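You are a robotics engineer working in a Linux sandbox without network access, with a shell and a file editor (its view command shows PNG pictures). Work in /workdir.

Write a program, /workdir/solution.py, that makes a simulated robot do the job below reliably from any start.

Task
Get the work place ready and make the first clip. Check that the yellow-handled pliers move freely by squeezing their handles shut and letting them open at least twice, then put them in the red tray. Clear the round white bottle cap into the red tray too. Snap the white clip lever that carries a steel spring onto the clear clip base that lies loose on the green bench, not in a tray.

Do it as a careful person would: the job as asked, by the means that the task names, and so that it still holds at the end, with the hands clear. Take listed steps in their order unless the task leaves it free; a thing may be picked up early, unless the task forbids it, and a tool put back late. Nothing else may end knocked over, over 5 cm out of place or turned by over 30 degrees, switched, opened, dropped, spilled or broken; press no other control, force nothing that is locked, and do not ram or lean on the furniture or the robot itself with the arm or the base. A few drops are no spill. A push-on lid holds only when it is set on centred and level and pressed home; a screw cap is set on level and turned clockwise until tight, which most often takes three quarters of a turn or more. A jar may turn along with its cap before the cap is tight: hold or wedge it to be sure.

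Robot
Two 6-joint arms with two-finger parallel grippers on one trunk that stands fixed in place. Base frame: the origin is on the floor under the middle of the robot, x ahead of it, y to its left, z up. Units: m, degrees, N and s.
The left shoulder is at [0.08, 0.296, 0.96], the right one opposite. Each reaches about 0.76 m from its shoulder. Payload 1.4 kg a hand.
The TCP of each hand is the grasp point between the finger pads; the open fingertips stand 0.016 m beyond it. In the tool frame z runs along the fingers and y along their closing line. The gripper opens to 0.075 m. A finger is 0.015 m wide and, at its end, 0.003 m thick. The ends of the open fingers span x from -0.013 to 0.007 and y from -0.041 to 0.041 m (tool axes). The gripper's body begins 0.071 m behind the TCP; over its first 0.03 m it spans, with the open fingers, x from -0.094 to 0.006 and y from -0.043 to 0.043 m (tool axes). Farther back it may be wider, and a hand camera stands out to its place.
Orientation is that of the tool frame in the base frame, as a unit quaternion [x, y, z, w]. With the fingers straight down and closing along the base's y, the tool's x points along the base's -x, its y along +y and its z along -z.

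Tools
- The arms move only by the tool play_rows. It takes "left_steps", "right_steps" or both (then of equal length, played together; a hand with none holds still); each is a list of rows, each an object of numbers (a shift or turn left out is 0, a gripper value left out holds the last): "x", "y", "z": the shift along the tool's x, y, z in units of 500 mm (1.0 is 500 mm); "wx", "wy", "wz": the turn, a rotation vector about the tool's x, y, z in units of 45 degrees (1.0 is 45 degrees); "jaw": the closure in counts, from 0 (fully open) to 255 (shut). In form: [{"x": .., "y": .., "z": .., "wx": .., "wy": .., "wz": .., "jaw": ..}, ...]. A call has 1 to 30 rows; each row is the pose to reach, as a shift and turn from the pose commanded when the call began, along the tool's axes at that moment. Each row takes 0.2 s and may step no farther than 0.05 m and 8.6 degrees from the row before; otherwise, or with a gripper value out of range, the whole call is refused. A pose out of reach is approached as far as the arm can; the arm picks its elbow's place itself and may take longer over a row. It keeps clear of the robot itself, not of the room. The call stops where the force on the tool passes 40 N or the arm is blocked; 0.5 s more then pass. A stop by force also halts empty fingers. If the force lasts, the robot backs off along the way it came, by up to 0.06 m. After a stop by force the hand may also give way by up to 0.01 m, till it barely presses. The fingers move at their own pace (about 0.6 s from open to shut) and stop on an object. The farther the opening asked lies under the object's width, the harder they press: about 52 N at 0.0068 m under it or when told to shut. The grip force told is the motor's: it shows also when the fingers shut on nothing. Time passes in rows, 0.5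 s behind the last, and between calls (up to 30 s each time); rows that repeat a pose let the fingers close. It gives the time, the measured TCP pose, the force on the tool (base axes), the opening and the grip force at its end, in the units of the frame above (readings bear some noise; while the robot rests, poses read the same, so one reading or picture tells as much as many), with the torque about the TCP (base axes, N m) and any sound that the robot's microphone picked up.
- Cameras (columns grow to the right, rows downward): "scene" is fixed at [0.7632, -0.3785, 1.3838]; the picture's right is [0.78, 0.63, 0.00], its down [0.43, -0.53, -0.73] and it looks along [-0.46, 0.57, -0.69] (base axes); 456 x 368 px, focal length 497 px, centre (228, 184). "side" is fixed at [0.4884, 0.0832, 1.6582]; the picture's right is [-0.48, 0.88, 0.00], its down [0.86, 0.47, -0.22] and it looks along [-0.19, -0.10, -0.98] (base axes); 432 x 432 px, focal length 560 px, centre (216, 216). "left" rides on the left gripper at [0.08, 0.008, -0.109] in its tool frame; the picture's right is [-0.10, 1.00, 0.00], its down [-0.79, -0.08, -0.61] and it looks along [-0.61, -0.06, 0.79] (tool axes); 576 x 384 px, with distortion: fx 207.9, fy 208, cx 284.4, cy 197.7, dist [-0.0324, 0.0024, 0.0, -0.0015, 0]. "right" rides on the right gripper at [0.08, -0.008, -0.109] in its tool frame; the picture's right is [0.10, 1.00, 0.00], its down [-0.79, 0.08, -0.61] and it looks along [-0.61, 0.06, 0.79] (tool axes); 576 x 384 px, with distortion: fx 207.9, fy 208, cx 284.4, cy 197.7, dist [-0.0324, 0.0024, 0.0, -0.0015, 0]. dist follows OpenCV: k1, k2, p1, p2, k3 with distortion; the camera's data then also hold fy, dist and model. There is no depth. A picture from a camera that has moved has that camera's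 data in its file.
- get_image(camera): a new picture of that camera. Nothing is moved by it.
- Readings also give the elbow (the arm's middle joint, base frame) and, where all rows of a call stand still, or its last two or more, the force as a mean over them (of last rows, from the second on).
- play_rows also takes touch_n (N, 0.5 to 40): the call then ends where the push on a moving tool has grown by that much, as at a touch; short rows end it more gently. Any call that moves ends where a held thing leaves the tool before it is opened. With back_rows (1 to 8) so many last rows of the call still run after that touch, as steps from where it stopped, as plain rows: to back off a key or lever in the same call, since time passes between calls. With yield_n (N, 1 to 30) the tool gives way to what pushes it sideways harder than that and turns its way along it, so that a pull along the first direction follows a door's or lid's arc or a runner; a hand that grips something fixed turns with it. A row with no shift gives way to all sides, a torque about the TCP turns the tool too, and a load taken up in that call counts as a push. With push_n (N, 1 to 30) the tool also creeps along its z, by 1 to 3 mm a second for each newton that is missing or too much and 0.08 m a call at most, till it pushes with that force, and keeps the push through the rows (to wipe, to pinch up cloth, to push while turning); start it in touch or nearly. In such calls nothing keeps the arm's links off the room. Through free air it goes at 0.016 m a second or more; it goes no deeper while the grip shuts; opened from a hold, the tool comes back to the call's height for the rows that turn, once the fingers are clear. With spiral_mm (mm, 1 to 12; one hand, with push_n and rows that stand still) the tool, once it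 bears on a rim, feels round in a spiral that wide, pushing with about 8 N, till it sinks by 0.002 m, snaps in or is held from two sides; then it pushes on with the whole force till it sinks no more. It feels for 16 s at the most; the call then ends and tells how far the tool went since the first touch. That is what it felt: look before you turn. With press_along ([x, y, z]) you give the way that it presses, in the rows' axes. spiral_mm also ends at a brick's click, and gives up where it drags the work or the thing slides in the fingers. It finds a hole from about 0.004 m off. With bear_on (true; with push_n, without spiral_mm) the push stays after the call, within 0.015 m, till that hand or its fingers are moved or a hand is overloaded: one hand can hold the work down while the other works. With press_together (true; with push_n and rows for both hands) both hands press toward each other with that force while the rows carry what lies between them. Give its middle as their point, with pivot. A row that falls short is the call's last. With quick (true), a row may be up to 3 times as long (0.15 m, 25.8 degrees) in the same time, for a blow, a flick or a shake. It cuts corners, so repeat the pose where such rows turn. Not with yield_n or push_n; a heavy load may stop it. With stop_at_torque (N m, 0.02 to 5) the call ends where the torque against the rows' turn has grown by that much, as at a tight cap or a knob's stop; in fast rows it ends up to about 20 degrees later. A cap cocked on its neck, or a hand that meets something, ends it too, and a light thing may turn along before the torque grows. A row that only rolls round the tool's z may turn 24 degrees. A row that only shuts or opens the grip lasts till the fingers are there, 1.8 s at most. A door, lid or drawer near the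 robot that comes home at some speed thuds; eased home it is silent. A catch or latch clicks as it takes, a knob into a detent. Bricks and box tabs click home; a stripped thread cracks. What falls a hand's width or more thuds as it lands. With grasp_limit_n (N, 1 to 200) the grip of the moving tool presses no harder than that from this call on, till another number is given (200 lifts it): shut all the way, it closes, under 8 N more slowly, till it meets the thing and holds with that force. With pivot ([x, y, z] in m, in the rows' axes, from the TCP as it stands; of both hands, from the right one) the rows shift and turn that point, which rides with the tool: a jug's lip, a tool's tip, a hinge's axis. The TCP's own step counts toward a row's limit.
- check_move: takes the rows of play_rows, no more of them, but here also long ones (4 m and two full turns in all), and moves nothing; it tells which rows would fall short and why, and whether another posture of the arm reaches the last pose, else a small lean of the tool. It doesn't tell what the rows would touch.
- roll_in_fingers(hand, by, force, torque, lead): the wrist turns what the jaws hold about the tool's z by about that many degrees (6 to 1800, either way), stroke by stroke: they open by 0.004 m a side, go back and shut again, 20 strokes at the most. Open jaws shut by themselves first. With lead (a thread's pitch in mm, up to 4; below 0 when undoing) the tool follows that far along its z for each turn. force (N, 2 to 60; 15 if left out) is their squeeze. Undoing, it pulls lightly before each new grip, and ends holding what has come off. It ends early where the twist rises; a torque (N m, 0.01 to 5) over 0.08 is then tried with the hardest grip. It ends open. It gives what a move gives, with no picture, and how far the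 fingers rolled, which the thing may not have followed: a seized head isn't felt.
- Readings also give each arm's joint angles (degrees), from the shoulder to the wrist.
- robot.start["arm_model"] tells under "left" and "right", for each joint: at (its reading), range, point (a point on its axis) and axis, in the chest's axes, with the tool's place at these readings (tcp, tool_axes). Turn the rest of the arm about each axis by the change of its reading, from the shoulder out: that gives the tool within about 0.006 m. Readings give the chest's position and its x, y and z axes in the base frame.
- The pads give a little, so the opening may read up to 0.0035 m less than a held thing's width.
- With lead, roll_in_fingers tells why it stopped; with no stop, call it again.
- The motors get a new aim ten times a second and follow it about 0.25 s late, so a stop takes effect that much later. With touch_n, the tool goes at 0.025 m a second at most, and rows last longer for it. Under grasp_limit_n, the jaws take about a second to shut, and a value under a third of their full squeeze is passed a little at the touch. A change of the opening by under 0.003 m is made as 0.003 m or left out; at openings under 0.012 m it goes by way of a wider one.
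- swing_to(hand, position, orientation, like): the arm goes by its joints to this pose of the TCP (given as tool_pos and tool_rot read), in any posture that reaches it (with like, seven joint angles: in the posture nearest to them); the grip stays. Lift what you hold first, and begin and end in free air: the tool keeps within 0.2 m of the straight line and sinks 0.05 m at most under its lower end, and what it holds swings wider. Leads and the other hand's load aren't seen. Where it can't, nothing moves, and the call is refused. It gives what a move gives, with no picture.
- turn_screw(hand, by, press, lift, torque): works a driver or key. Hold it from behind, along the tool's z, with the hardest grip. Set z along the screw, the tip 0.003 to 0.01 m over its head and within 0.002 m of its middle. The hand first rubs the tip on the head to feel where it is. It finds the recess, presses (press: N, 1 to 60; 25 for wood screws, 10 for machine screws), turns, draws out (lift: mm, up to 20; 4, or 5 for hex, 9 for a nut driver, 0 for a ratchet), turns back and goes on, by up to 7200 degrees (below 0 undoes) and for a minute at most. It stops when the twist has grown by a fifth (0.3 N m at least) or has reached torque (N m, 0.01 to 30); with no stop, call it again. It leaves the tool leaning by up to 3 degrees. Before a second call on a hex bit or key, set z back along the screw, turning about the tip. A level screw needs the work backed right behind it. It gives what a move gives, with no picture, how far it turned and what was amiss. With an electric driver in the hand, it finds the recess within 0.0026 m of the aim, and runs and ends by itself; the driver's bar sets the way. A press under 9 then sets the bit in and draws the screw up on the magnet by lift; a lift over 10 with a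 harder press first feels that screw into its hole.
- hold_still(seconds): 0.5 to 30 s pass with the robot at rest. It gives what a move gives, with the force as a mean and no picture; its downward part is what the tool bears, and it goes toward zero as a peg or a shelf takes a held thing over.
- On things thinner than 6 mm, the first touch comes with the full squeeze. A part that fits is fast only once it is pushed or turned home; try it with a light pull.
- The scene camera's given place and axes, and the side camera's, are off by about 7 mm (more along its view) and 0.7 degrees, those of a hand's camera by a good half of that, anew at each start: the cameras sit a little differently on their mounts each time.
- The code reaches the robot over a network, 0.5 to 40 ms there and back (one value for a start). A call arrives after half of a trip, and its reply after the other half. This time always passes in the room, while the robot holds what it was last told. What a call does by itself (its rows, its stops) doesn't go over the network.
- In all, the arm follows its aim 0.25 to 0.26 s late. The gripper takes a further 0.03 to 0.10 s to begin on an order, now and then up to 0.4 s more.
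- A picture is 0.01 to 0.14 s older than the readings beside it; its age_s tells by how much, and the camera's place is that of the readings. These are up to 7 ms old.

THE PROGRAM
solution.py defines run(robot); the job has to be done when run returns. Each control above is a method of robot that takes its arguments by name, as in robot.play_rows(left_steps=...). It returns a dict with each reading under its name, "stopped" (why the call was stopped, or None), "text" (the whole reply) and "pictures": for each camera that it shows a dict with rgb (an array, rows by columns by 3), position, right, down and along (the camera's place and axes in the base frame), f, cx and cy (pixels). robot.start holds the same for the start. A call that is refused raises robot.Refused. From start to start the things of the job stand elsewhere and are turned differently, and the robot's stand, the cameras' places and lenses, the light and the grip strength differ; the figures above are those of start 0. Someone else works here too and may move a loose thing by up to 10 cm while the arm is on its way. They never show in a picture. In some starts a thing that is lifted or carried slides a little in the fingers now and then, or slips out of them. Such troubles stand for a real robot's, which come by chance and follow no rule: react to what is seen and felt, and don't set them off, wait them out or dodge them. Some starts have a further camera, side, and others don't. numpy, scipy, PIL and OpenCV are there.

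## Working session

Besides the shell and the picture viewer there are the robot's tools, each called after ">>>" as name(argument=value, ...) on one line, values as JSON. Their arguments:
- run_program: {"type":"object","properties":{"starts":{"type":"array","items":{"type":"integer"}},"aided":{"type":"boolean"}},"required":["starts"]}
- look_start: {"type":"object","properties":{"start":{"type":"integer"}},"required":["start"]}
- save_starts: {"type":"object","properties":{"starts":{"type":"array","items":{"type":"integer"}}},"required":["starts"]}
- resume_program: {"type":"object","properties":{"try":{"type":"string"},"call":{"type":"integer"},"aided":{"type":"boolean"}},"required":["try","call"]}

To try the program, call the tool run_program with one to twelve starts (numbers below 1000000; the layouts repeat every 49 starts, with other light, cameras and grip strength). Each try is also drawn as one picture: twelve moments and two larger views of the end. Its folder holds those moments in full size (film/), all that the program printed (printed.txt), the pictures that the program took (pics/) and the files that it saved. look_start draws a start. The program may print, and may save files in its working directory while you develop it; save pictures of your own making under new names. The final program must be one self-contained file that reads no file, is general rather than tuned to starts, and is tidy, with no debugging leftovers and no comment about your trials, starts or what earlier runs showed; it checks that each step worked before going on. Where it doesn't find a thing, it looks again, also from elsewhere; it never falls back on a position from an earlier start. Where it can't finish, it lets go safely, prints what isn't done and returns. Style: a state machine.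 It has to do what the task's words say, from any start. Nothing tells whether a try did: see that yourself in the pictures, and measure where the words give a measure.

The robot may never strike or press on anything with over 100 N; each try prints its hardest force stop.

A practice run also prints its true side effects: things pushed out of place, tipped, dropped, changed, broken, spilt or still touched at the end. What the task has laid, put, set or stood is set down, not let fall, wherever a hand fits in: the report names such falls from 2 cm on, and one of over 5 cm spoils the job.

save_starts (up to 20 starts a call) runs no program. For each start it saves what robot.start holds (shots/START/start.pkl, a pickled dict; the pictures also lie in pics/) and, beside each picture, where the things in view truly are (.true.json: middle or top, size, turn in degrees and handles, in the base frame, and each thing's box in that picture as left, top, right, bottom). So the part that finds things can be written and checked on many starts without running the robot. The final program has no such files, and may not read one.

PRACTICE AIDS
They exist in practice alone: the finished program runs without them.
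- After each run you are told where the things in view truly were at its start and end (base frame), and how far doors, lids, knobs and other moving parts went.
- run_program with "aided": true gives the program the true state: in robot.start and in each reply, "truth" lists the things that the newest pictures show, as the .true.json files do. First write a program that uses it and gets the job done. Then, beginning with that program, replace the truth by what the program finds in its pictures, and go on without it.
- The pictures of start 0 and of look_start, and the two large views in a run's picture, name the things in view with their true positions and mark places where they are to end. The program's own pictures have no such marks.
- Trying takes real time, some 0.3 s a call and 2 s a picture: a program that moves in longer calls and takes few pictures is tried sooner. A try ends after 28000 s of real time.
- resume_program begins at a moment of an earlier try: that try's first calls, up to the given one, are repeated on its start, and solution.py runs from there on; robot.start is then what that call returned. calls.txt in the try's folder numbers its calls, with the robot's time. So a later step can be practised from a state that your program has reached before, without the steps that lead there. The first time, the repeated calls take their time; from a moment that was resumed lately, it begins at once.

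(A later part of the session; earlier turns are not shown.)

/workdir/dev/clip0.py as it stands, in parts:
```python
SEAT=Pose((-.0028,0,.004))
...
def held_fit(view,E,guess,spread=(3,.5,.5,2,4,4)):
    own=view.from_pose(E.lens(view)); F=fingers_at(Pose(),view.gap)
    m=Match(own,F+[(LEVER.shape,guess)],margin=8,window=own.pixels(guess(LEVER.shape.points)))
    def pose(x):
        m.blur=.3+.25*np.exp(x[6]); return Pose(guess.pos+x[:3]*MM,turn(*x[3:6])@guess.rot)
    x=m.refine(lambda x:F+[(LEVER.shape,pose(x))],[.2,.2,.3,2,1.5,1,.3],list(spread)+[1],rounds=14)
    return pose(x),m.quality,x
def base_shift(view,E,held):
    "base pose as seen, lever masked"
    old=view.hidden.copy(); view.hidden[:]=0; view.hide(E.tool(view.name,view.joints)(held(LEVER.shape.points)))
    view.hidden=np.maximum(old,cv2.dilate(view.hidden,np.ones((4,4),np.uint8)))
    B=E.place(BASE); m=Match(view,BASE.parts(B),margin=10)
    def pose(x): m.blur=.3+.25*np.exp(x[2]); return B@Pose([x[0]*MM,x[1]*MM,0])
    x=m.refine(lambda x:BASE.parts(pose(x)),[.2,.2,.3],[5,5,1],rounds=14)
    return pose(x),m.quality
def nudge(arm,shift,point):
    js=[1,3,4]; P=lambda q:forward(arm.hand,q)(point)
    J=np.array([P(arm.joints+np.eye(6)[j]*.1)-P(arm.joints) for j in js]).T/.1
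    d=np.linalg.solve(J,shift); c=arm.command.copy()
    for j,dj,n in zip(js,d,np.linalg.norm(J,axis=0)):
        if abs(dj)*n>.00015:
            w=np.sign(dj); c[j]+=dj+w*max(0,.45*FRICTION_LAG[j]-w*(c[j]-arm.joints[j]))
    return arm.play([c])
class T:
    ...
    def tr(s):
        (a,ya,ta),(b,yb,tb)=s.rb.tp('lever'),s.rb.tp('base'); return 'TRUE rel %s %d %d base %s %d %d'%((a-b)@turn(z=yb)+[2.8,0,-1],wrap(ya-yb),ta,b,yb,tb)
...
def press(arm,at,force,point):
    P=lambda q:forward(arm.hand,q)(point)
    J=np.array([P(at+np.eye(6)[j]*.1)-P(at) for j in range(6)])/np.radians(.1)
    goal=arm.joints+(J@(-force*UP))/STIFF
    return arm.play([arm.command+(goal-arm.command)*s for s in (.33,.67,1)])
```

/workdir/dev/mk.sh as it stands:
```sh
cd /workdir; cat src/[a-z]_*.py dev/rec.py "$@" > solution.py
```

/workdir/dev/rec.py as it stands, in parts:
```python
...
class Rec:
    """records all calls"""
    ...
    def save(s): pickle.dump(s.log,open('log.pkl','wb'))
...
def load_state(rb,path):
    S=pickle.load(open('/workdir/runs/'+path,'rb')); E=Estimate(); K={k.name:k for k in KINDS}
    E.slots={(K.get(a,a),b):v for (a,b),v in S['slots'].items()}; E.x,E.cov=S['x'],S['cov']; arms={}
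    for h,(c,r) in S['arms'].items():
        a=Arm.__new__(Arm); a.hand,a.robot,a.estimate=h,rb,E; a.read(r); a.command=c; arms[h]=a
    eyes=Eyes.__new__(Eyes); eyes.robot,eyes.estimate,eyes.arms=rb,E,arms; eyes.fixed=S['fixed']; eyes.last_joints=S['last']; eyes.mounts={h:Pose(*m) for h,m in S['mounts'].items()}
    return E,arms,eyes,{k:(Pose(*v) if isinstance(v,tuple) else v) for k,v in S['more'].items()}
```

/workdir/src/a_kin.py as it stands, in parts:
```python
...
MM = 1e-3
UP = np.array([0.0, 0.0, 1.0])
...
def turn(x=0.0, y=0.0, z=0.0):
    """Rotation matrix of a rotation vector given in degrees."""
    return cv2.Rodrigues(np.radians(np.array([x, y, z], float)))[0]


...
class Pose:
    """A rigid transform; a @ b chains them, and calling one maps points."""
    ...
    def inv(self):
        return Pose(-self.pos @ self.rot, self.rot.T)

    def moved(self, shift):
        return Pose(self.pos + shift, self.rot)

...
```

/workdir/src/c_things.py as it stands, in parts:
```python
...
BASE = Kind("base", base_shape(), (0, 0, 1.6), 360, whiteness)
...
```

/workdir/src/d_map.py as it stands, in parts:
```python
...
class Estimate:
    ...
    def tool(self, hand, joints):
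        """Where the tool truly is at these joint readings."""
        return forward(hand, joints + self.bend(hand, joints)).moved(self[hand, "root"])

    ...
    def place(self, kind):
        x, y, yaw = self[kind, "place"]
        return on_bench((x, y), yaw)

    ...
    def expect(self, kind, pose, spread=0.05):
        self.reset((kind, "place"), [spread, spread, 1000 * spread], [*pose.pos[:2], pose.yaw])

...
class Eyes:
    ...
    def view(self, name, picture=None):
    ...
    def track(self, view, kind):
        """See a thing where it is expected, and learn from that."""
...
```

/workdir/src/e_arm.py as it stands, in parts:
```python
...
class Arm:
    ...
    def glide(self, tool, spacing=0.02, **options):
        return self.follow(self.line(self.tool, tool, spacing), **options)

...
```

```bash
cd /workdir && cat > dev/s9.py <<'EOF'
def run(robot):
    rb=Rec(robot); E,arms,eyes,M=load_state(rb,'019_start3/state_behind.pkl'); L=arms['left']; t=T(rb,E,L)
    HINGE=np.array([-.0013,0,0]); rng=np.random.default_rng(0); out=[]
    try:
        v=eyes.view('left'); guess=Pose([.0058,0,.0127],turn(x=180)@turn(y=-5.9))
        held,q,x=held_fit(v,E,guess,(3,.3,.3,.3,.3,1))
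        def over(dx,dy,h): return (E.place(BASE)@Pose([dx,dy,h])@Pose(rot=turn(z=-2))@SEAT)@held.inv()
        def rel(say=''):
            v=eyes.view('left'); B,q=base_shift(v,E,held); r=(B@SEAT).inv()@L.tool@held
            e=r(HINGE)-HINGE
            if say: print(say,len(rb.log)-1,'xc %.2f y %.2f z %.2f'%(e[0]*1000+.5*(3.5-e[2]*1000),e[1]*1000,e[2]*1000),'Fz',L.force[2],t.tr())
            return e,B
        for k in range(40):
            if k%5==0:
                L.glide(L.tool.moved(.005*UP),spacing=.003)
                g=over(-.024,0,.009); L.glide(g); E.expect(BASE,E.place(BASE),.005); v=eyes.view('left'); eyes.track(v,BASE); print('base yaw',E.place(BASE).yaw,t.tr())
                g=over(0,0,.010); L.glide(g,spacing=.005)
            aim=np.array([-.6,.15])+rng.uniform(-1,1,2)*[.5,.5]
            for i in range(8):
                e,B=rel(); d=np.r_[aim,5.5]*MM-e
                if np.hypot(*d[:2])<.0006 and e[2]<.0065: break
                nudge(L,B.rot@(d*.6),held(HINGE))
            press(L,L.joints,4,held(HINGE)); e,B=rel('touch')
            if e[2]<.0018: print('   IN')
            press(L,L.joints,-3.5,held(HINGE))
            for i in range(4):
                dz=.0056-((B@SEAT).inv()@L.tool@held)(HINGE)[2]
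                if dz<.0007: break
                nudge(L,dz*UP*.7,held(HINGE))
    finally:
        rb.save()
EOF
sh dev/mk.sh dev/clip0.py dev/s9.py
```

```text
(no output)
```

>>> resume_program(try="019_start3", call=30, aided=true)

```text
start 3: the program ran to its end; ended at 321 s after 547 calls; force stops 0; side effects: lever is still touched; picture: runs/026_start3/film.png
truly, at the start (base frame, m): pliers handle middle [0.347, 0.143, 0.755], turned to -0.0 degrees (shut 0.0, open 18.0); long-nose pliers middle [0.325, 0.157, 0.755], turned -109.0 degrees; reject tray top [0.491, -0.026, 0.754], turned -140.0 degrees; white bottle cap middle [0.576, -0.099, 0.755], turned -50.0 degrees; clear clip base middle [0.419, 0.057, 0.753], turned 157.0 degrees; sprung white clip lever middle [0.416, 0.161, 0.754], turned -135.0 degrees; red reject tray middle [0.491, -0.026, 0.764], turned -140.0 degrees; press lever middle [0.277, 0.531, 0.911], turned to -0.0 degrees (shut 0.0, open 42.0); small blue basket middle [0.548, 0.371, 0.801], turned 151.0 degrees; clip thumb lever middle [0.601, 0.073, 0.758], turned to -0.0 degrees (shut 0.0, open 8.0); spring press middle [0.281, 0.536, 0.789], turned 135.0 degrees; clip thumb lever middle [0.638, 0.107, 0.758], turned to -0.0 degrees (shut 0.0, open 8.0); finished spring clip middle [0.636, 0.105, 0.757], turned -132.0 degrees
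truly, at the end (base frame, m): pliers handle middle [0.347, 0.143, 0.755], turned to -0.0 degrees (shut 0.0, open 18.0); long-nose pliers middle [0.325, 0.157, 0.755], turned -109.0 degrees; reject tray top [0.491, -0.026, 0.754], turned -140.0 degrees; white bottle cap middle [0.576, -0.099, 0.755], turned -50.0 degrees; clear clip base middle [0.4, 0.077, 0.753], turned 150.0 degrees; steel clip spring middle [0.407, 0.073, 0.759], turned 152.0 degrees; sprung white clip lever middle [0.402, 0.075, 0.759], turned 152.0 degrees; red reject tray middle [0.491, -0.026, 0.764], turned -140.0 degrees; clip thumb lever middle [0.601, 0.073, 0.758], turned to -0.0 degrees (shut 0.0, open 8.0); finished spring clip middle [0.634, 0.037, 0.757], turned -127.0 degrees; clip thumb lever middle [0.635, 0.039, 0.758], turned to -0.0 degrees (shut 0.0, open 8.0); finished spring clip middle [0.636, 0.105, 0.757], turned -132.0 degrees; clip thumb lever middle [0.638, 0.107, 0.758], turned to -0.0 degrees (shut 0.0, open 8.0); yellow parts tray middle [0.653, 0.059, 0.759], turned 135.0 degrees; finished spring clip middle [0.668, 0.073, 0.757], turned -138.0 degrees; clip thumb lever middle [0.67, 0.075, 0.758], turned to -0.0 degrees (shut 0.0, open 8.0)
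truly, parts that move: pliers handle turns from 0 (shut) to 18 (open) degrees: -0 at the start, -0 to -0 on the way, -0 at the end; press lever turns from 0 (shut) to 42 (open) degrees: -0 at the start, -0 to -0 on the way, -0 at the end; clip thumb lever turns from 0 (shut) to 8 (open) degrees: -0 at the start, -0 to -0 on the way, -0 at the end; clip thumb lever turns from 0 (shut) to 8 (open) degrees: -0 at the start, -0 to -0 on the way, -0 at the end; clip thumb lever turns from 0 (shut) to 8 (open) degrees: -0 at the start, -0 to -0 on the way, -0 at the end; clip thumb lever turns from 0 (shut) to 8 (open) degrees: -0 at the start, -0 to -0 on the way, -0 at the end; clip thumb lever turns from 0 (shut) to 8 (open) degrees: -0 at the start, -0 to -0 on the way, -0 at the end
1
touch 293 xc 8.31 y -0.08 z 1.74 Fz 1.7 TRUE rel [-0.35 -0.25  1.  ] -1 3 base [409.  69. 754.] 157 2
   IN
base yaw 156.1292095279803 TRUE rel [-29.82   1.34   8.  ] 1 3 base [409.  68. 753.] 155 0
touch 313 xc -1.70 y 0.29 z 3.58 Fz 1.0 TRUE rel [-1.25 -0.78  4.  ] 1 2 base [409.  68. 753.] 155 2
touch 323 xc -0.04 y -0.01 z 3.70 Fz 3.7 TRUE rel [ 0.99 -0.85  4.  ] 1 2 base [409.  68. 753.] 155 2
touch 331 xc 0.77 y 0.33 z 4.01 Fz 3.3 TRUE rel [1.47 0.48 3.  ] 1 2 base [409.  69. 754.] 155 2
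touch 350 xc 0.17 y 0.52 z 3.73 Fz 2.0 TRUE rel [0.56 0.02 4.  ] 2 3 base [408.  69. 753.] 154 2
touch 362 xc 0.11 y -0.11 z 3.76 Fz 2.9 TRUE rel [ 1.   -0.88  4.  ] 2 3 base [408.  69. 753.] 154 1
base yaw 154.6473642072997 TRUE rel [-24.47   1.16  10.  ] 2 3 base [409.  69. 753.] 154 0
touch 385 xc 0.88 y -0.89 z 4.17 Fz 2.4 TRUE rel [ 2.34 -1.34  3.  ] 0 2 base [409.  69. 754.] 154 0
touch 391 xc -0.20 y -0.49 z 3.41 Fz 1.3 TRUE rel [ 0.1  -1.32  3.  ] 0 3 base [408.  70. 754.] 154 4
touch 395 xc -1.70 y 0.30 z 3.59 Fz 2.4 TRUE rel [-1.67  0.04  3.  ] 0 3 base [408.  71. 754.] 154 2
touch 399 xc -0.20 y -0.12 z 3.04 Fz 2.4 TRUE rel [ 1.02 -0.91  4.  ] 1 3 base [408.  71. 753.] 153 2
touch 418 xc 0.66 y -0.20 z 3.82 Fz 3.1 TRUE rel [ 1.91 -0.45  4.  ] 1 3 base [408.  72. 753.] 153 1
base yaw 153.58999252758747 TRUE rel [-24.05   2.03  10.  ] 1 3 base [408.  72. 753.] 153 0
touch 436 xc 0.84 y -0.09 z 1.18 Fz 2.5 TRUE rel [ 0.56 -0.02  1.  ] 0 2 base [407.  73. 754.] 153 2
   IN
touch 442 xc 0.47 y 0.01 z 2.07 Fz 1.4 TRUE rel [ 0.56 -0.02  2.  ] 0 2 base [406.  73. 753.] 153 0
touch 449 xc -0.04 y -0.04 z 3.32 Fz 2.3 TRUE rel [ 0.56 -0.06  4.  ] 1 2 base [405.  73. 753.] 152 2
touch 468 xc 5.73 y -0.38 z 1.52 Fz 1.8 TRUE rel [-0.33 -0.47  1.  ] 0 2 base [403.  75. 754.] 153 1
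   IN
touch 475 xc 4.59 y -0.23 z 2.47 Fz 1.2 TRUE rel [ 0.56 -0.02  2.  ] 0 3 base [402.  76. 754.] 153 0
base yaw 152.65778651077432 TRUE rel [-31.2    0.04   9.  ] 1 3 base [401.  77. 753.] 152 0
touch 499 xc 0.69 y 0.52 z 3.71 Fz 2.5 TRUE rel [1.45 0.41 4.  ] 0 2 base [400.  76. 753.] 152 1
touch 517 xc 0.42 y -0.17 z 4.02 Fz 2.0 TRUE rel [ 0.56 -0.06  4.  ] 0 2 base [400.  76. 753.] 152 1
touch 523 xc -0.03 y 0.27 z 3.72 Fz 2.6 TRUE rel [ 0.56 -0.06  4.  ] 0 2 base [400.  76. 753.] 152 2
touch 539 xc -0.09 y 0.20 z 3.50 Fz 3.1 TRUE rel [ 0.57 -0.09  4.  ] 1 2 base [400.  76. 753.] 151 2
touch 545 xc -0.10 y -0.05 z 3.10 Fz 4.6 TRUE rel [ 0.57 -0.09  3.  ] 1 2 base [400.  76. 753.] 151 2
```

```bash
cd /workdir; ls; wc -l src/*.py dev/*.py; cat src/a_kin.py src/b_fit.py
```

```text
dev
pics
runs
shots
solution.py
src
start0
   100 src/a_kin.py
   190 src/b_fit.py
   190 src/c_things.py
   202 src/d_map.py
   105 src/e_arm.py
    37 dev/clip0.py
    29 dev/close.py
    18 dev/crops.py
    14 dev/det1.py
    21 dev/det2.py
     9 dev/det3.py
    16 dev/e1.py
    20 dev/e2.py
    17 dev/e3.py
    17 dev/e4.py
    28 dev/e5.py
    21 dev/ekf1.py
    24 dev/err0.py
    70 dev/err1.py
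    14 dev/fing.py
    58 dev/fing2.py
    35 dev/fing3.py
    44 dev/fing4.py
    12 dev/fr2.py
    18 dev/fric.py
    23 dev/kin_fit.py
    75 dev/lib0.py
    23 dev/load.py
    11 dev/mont.py
     1 dev/o.py
    17 dev/pl.py
    15 dev/reach.py
    44 dev/rec.py
    22 dev/s1.py
    14 dev/s2.py
     8 dev/s3.py
    52 dev/s4.py
    14 dev/s5.py
    12 dev/s6.py
    32 dev/s7.py
    30 dev/s8.py
    31 dev/s9.py
    29 dev/seat.py
    30 dev/shape2.py
    38 dev/shape3.py
    61 dev/shape4.py
    45 dev/shape_opt.py
    14 dev/show.py
    19 dev/summ.py
    19 dev/sysid.py
     9 dev/t.py
  1997 total
import cv2
import numpy as np
from scipy.optimize import least_squares
from scipy.spatial.transform import Rotation

MM = 1e-3
UP = np.array([0.0, 0.0, 1.0])
BENCH_Z = 0.75
HANDS = ("left", "right")

# ---------------------------------------------------------------- kinematics

ARM_ROOT = {"left": np.array([0.06, 0.3, 0.9598]), "right": np.array([0.06, -0.3, 0.9598])}
SHOULDER_OUT, UPPER_ARM, WRIST_LINK = 0.02, 0.264, 0.074
FOREARM = np.array([0.245, 0.0, 0.06])
WRIST_TO_TCP = np.array([0.044, 0.0, 0.1663])
FINGERS_DOWN = np.diag([-1.0, 1.0, -1.0])
FULL_GAP = 0.075
TIP_Z = 0.016


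def turn(x=0.0, y=0.0, z=0.0):
    """Rotation matrix of a rotation vector given in degrees."""
    return cv2.Rodrigues(np.radians(np.array([x, y, z], float)))[0]


def turn_of(rot):
    return Rotation.from_matrix(rot).as_rotvec(degrees=True)


def wrap(degrees):
    return (degrees + 180.0) % 360.0 - 180.0


def heading(vector):
    return np.degrees(np.arctan2(vector[1], vector[0]))


class Pose:
    """A rigid transform; a @ b chains them, and calling one maps points."""

    def __init__(self, pos=(0.0, 0.0, 0.0), rot=None):
        self.pos = np.array(pos, float)
        self.rot = np.eye(3) if rot is None else rot

    def __matmul__(self, other):
        return Pose(self(other.pos), self.rot @ other.rot)

    def __call__(self, points):
        return np.asarray(points) @ self.rot.T + self.pos

    def inv(self):
        return Pose(-self.pos @ self.rot, self.rot.T)

    def moved(self, shift):
        return Pose(self.pos + shift, self.rot)

    @property
    def yaw(self):
        return heading(self.rot[:, 0])


def on_bench(xy, yaw=0.0, height=0.0):
    return Pose((xy[0], xy[1], BENCH_Z + height), turn(z=yaw))


def read_pose(reply, hand):
    return Pose(reply[hand + "_tool_pos"], Rotation.from_quat(reply[hand + "_tool_rot"]).as_matrix())


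def forward(hand, joints):
    """Tool pose for heading, shoulder, elbow, wrist pitch, wrist side and roll (degrees)."""
    swing, shoulder, elbow, pitch, side, roll = joints
    plane, lean = turn(z=swing), turn(y=shoulder + elbow + pitch - 180)
    wrist = (SHOULDER_OUT * np.eye(3)[0] + UPPER_ARM * turn(y=shoulder)[:, 2]
             + turn(y=shoulder + elbow - 90) @ FOREARM - WRIST_LINK * lean[:, 2])
    rot = plane @ lean @ turn(x=side) @ turn(z=roll) @ FINGERS_DOWN
    return Pose(ARM_ROOT[hand] + plane @ wrist + rot @ WRIST_TO_TCP, rot)


def inverse(hand, tool):
    """Joints for a tool pose; beyond the arm's reach they are those of the straight arm."""
    wrist = tool.pos - tool.rot @ WRIST_TO_TCP - ARM_ROOT[hand]
    swing = heading(wrist)
    m = turn(z=-swing) @ tool.rot @ FINGERS_DOWN
    lean, side, roll = np.arctan2(m[0, 2], m[2, 2]), np.arcsin(-m[1, 2]), np.arctan2(m[1, 0], m[1, 1])
    out = np.hypot(*wrist[:2]) - SHOULDER_OUT + WRIST_LINK * np.sin(lean)
    up = wrist[2] + WRIST_LINK * np.cos(lean)
    fore = np.linalg.norm(FOREARM)
    bend = np.arccos(np.clip((out ** 2 + up ** 2 - UPPER_ARM ** 2 - fore ** 2) / (2 * UPPER_ARM * fore), -1, 1))
    shoulder = np.arctan2(out, up) - np.arctan2(fore * np.sin(bend), UPPER_ARM + fore * np.cos(bend))
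    elbow = bend + np.arctan2(FOREARM[2], FOREARM[0])
    return np.r_[swing, np.degrees([shoulder, elbow, lean + np.pi - shoulder - elbow, side, roll])]


def joint_room(joints):
    """Degrees left before the nearest joint stop or the straight elbow."""
    _, shoulder, elbow, pitch, side, roll = joints
    return min(118 - shoulder, (elbow - 38) / 2, 170 - elbow, 88 - abs(pitch), 88 - abs(side), 118 - abs(roll))


# ---------------------------------------------------------------- pictures and shape fitting

class View:
    """One picture with its lens; `pose` is the best knowledge of where the camera stood."""

    def __init__(self, name, picture):
        self.name, self.picture = name, picture
        self.rgb = np.asarray(picture["rgb"], np.float32)
        axes = np.array([picture["right"], picture["down"], picture["along"]], float).T
        self.told = Pose(picture["position"], Rotation.from_matrix(axes).as_matrix())
        self.pose = self.told
        self.focal = np.array([picture["f"], picture.get("fy", picture["f"])], float)
        self.centre = np.array([picture["cx"], picture["cy"]], float)
        self.dist = np.array(picture.get("dist", np.zeros(5)), float)
        self.hidden = np.zeros(self.rgb.shape[:2], np.uint8)

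    def from_pose(self, pose):
        """The same picture, whole, for work in another frame."""
        other = View(self.name, self.picture)
        other.pose = pose
        return other

    def pixels(self, points, pose=None):
        pose = pose or self.pose
        local = (np.asarray(points) - pose.pos) @ pose.rot
        depth = np.maximum(local[..., 2], 1e-3)
        x, y = np.clip(local[..., 0] / depth, -2.4, 2.4), np.clip(local[..., 1] / depth, -2.4, 2.4)
        k1, k2, p1, p2, k3 = self.dist
        r2 = x * x + y * y
        gain = 1 + r2 * (k1 + r2 * (k2 + r2 * k3))
        bent = np.stack([x * gain + 2 * p1 * x * y + p2 * (r2 + 2 * x * x),
                         y * gain + p1 * (r2 + 2 * y * y) + 2 * p2 * x * y], -1)
        return bent * self.focal + self.centre

    def sample(self, picture, points, outside=0):
        uv = self.pixels(points).astype(np.float32)
        return cv2.remap(picture, uv.reshape(len(uv), -1, 2), None, cv2.INTER_LINEAR, borderValue=outside)

    def shows(self, points):
        """Share of the points that lie in the picture and aren't hidden by the hand."""
        return 1 - self.sample(self.hidden, points, outside=1).mean()

    def hide(self, points):
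        cv2.fillConvexPoly(self.hidden, cv2.convexHull(np.round(self.pixels(points)).astype(np.int32)), 1)

    def onto_height(self, point, z):
        """Slide a point along its line of sight to the height z."""
        ray = np.asarray(point) - self.pose.pos
        return self.pose.pos + ray * (z - self.pose.pos[2]) / ray[..., 2:]


def mirrored(half):
    """Outline that is symmetric about x, from its y > 0 half."""
    half = np.array(half, float)
    return np.vstack([half, half[::-1] * [1, -1]])


def arc(x, y, radius, start=0.0, end=360.0, count=20):
    a = np.radians(np.linspace(start, end, count))
    return np.c_[x + radius * np.cos(a), y + radius * np.sin(a)]


def box(x0, x1, y0, y1):
    return np.array([[x0, y0], [x1, y0], [x1, y1], [x0, y1]], float)


def rounded_box(length, width, radius):
    x, y = length / 2 - radius, width / 2 - radius
    return mirrored(np.vstack([arc(x, y, radius, 0, 90, 4), arc(-x, y, radius, 90, 180, 4)]))


def face(material, outline, z):
    """A flat patch (mm). Material 0 is a hole through which the background shows."""
    return [(material, np.c_[outline, np.full(len(outline), z)] * MM)]


def walls(material, low, z_low, high, z_high):
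    low, high = face(0, low, z_low)[0][1], face(0, high, z_high)[0][1]
    return [(material, np.array([low[i - 1], low[i], high[i], high[i - 1]])) for i in range(len(low))]


def prism(side, top, outline, z_low, z_high):
    return walls(side, outline, z_low, outline, z_high) + face(top, outline, z_high)


class Shape:
    """Patches painted in their order; each material's colour is learnt from the picture."""

    def __init__(self, patches):
        self.materials = [material for material, _ in patches]
        self.points = np.vstack([corners for _, corners in patches])
        self.cuts = np.cumsum([len(corners) for _, corners in patches])[:-1]


class Match:
    """Compares drawn shapes with the part of a picture round them."""

    def __init__(self, view, parts, margin=6, window=None):
        self.view = view
        uv = window if window is not None else np.vstack([view.pixels(pose(s.points)) for s, pose in parts])
        size = np.array(view.rgb.shape[1::-1])
        self.low = np.clip(np.floor(uv.min(0)) - margin, 0, size - 4).astype(int)
        high = np.clip(np.ceil(uv.max(0)) + margin + 1, self.low + 4, size).astype(int)
        self.rgb = view.rgb[self.low[1]:high[1], self.low[0]:high[0]]
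        self.open = 1 - view.hidden[self.low[1]:high[1], self.low[0]:high[0]]
        self.fine = int(np.clip(420 / max(high - self.low), 2, 8))
        self.blur = 0.6
        self.learn_background(parts)

    def cover(self, parts):
        """Share of each pixel that each material covers."""
        rows, cols = self.rgb.shape[:2]
        canvas = np.zeros((rows * self.fine, cols * self.fine), np.uint8)
        first = 0
        for shape, pose in parts:
            uv = (self.view.pixels(pose(shape.points)) - self.low + 0.5) * self.fine - 0.5
            patches = np.split(np.round(uv * 16).astype(np.int32), shape.cuts)
            for material, corners in zip(shape.materials, patches):
                cv2.fillPoly(canvas, [corners], material and first + material, cv2.LINE_8, 4)
            first += max(shape.materials)
        layers = [cv2.resize(cv2.compare(canvas, m, cv2.CMP_EQ), (cols, rows), interpolation=cv2.INTER_AREA)
                  for m in range(1, first + 1)]
        layers = cv2.GaussianBlur(np.dstack(layers).astype(np.float32) / 255, (7, 7), self.blur)
        return layers.reshape(rows * cols, -1)

    def learn_background(self, parts, reach=2):
        rows, cols = self.rgb.shape[:2]
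        inside = (self.cover(parts).sum(1) > 0.4).reshape(rows, cols).astype(np.uint8)
        near = cv2.dilate(inside, cv2.getStructuringElement(cv2.MORPH_ELLIPSE, (2 * reach + 1,) * 2))
        free = ((1 - near) * self.open).astype(np.float32)
        total, weight = 1e-9 * self.rgb, np.full((rows, cols), 1e-9, np.float32)
        for sigma, share in ((1.5, 1.0), (4.0, 0.02), (12.0, 4e-4)):
            total = total + share * cv2.GaussianBlur(self.rgb * free[..., None], (0, 0), sigma)
            weight = weight + share * cv2.GaussianBlur(free, (0, 0), sigma)
        self.used = np.flatnonzero(cv2.dilate(near, np.ones((3, 3), np.uint8)) * self.open)
        self.background = (total / weight[..., None]).reshape(-1, 3)[self.used]
        self.seen = self.rgb.reshape(-1, 3)[self.used]
        self.slant = np.c_[self.used // cols / rows, self.used % cols / cols] - 0.5
        self.weight = np.ones(len(self.used))

    def misfit(self, parts):
        """Picture minus drawing, per pixel and colour, with the best material colours."""
        cover = self.cover(parts)[self.used].astype(float)
        filled = cover.sum(1, keepdims=True)
        basis = np.hstack([cover, filled * self.slant])
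        target = self.seen - (1 - filled) * self.background
        weighted = basis.T * self.weight
        self.colours = np.linalg.solve(weighted @ basis + 1e-2 * np.eye(basis.shape[1]), weighted @ target)
        return target - basis @ self.colours

    def refine(self, parts_at, steps, spread, rounds=10):
        """Gauss-Newton from zero over the parameters of parts_at; `spread` is their prior."""
        steps, spread = np.array(steps, float), np.array(spread, float)
        x = np.zeros(len(steps))
        for count in range(rounds):
            self.learn_background(parts_at(x), reach=3 if count < 2 else 2)
            if len(self.used) < 12:
                self.quality = 0.0
                return x
            rest = self.misfit(parts_at(x))
            size = np.linalg.norm(rest, axis=1)
            scale = max(2.5 * np.median(size), 10.0) * (3 if count < 2 else 1)
            self.weight = 1 / (1 + (size / scale) ** 2)
            rest = self.misfit(parts_at(x))
            root = np.sqrt(self.weight)[:, None] / scale
            slopes = np.array([((self.misfit(parts_at(x + d)) - self.misfit(parts_at(x - d))) * root).ravel() / 2
                               for d in np.diag(steps)]).T
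            prior = steps / spread
            move = np.linalg.solve(slopes.T @ slopes + np.diag(prior ** 2),
                                   -slopes.T @ (rest * root).ravel() - prior * x / spread)
            x = x + steps * move * min(1.0, 4 / (np.abs(move).max() + 1e-9))
            if count >= 2 and np.abs(move).max() < 0.08:
                break
        self.weight = np.ones(len(self.used))
        self.quality = 1 - (self.misfit(parts_at(x)) ** 2).sum() / (((self.seen - self.background) ** 2).sum() + 1)
        return x


    def likeness(self, parts, tint):
        """Correlation of a colour measure with the drawing, whose first material has to stand out in it."""
        self.learn_background(parts, reach=3)
        if len(self.used) < 12:
            return 0.0
        cover, seen = self.cover(parts)[self.used], tint(self.seen)
        drawn = np.c_[cover[:, 0], cover[:, 1:].sum(1), np.ones(len(seen))]
        levels = np.linalg.lstsq(drawn, seen, rcond=None)[0]
        levels[1] = np.clip(levels[1], 0, levels[0])
        return np.sign(levels[0]) * np.cov(drawn @ levels, seen)[0, 1] / np.sqrt(
            ((drawn @ levels).var() + 1e-3) * (seen.var() + 100))
```

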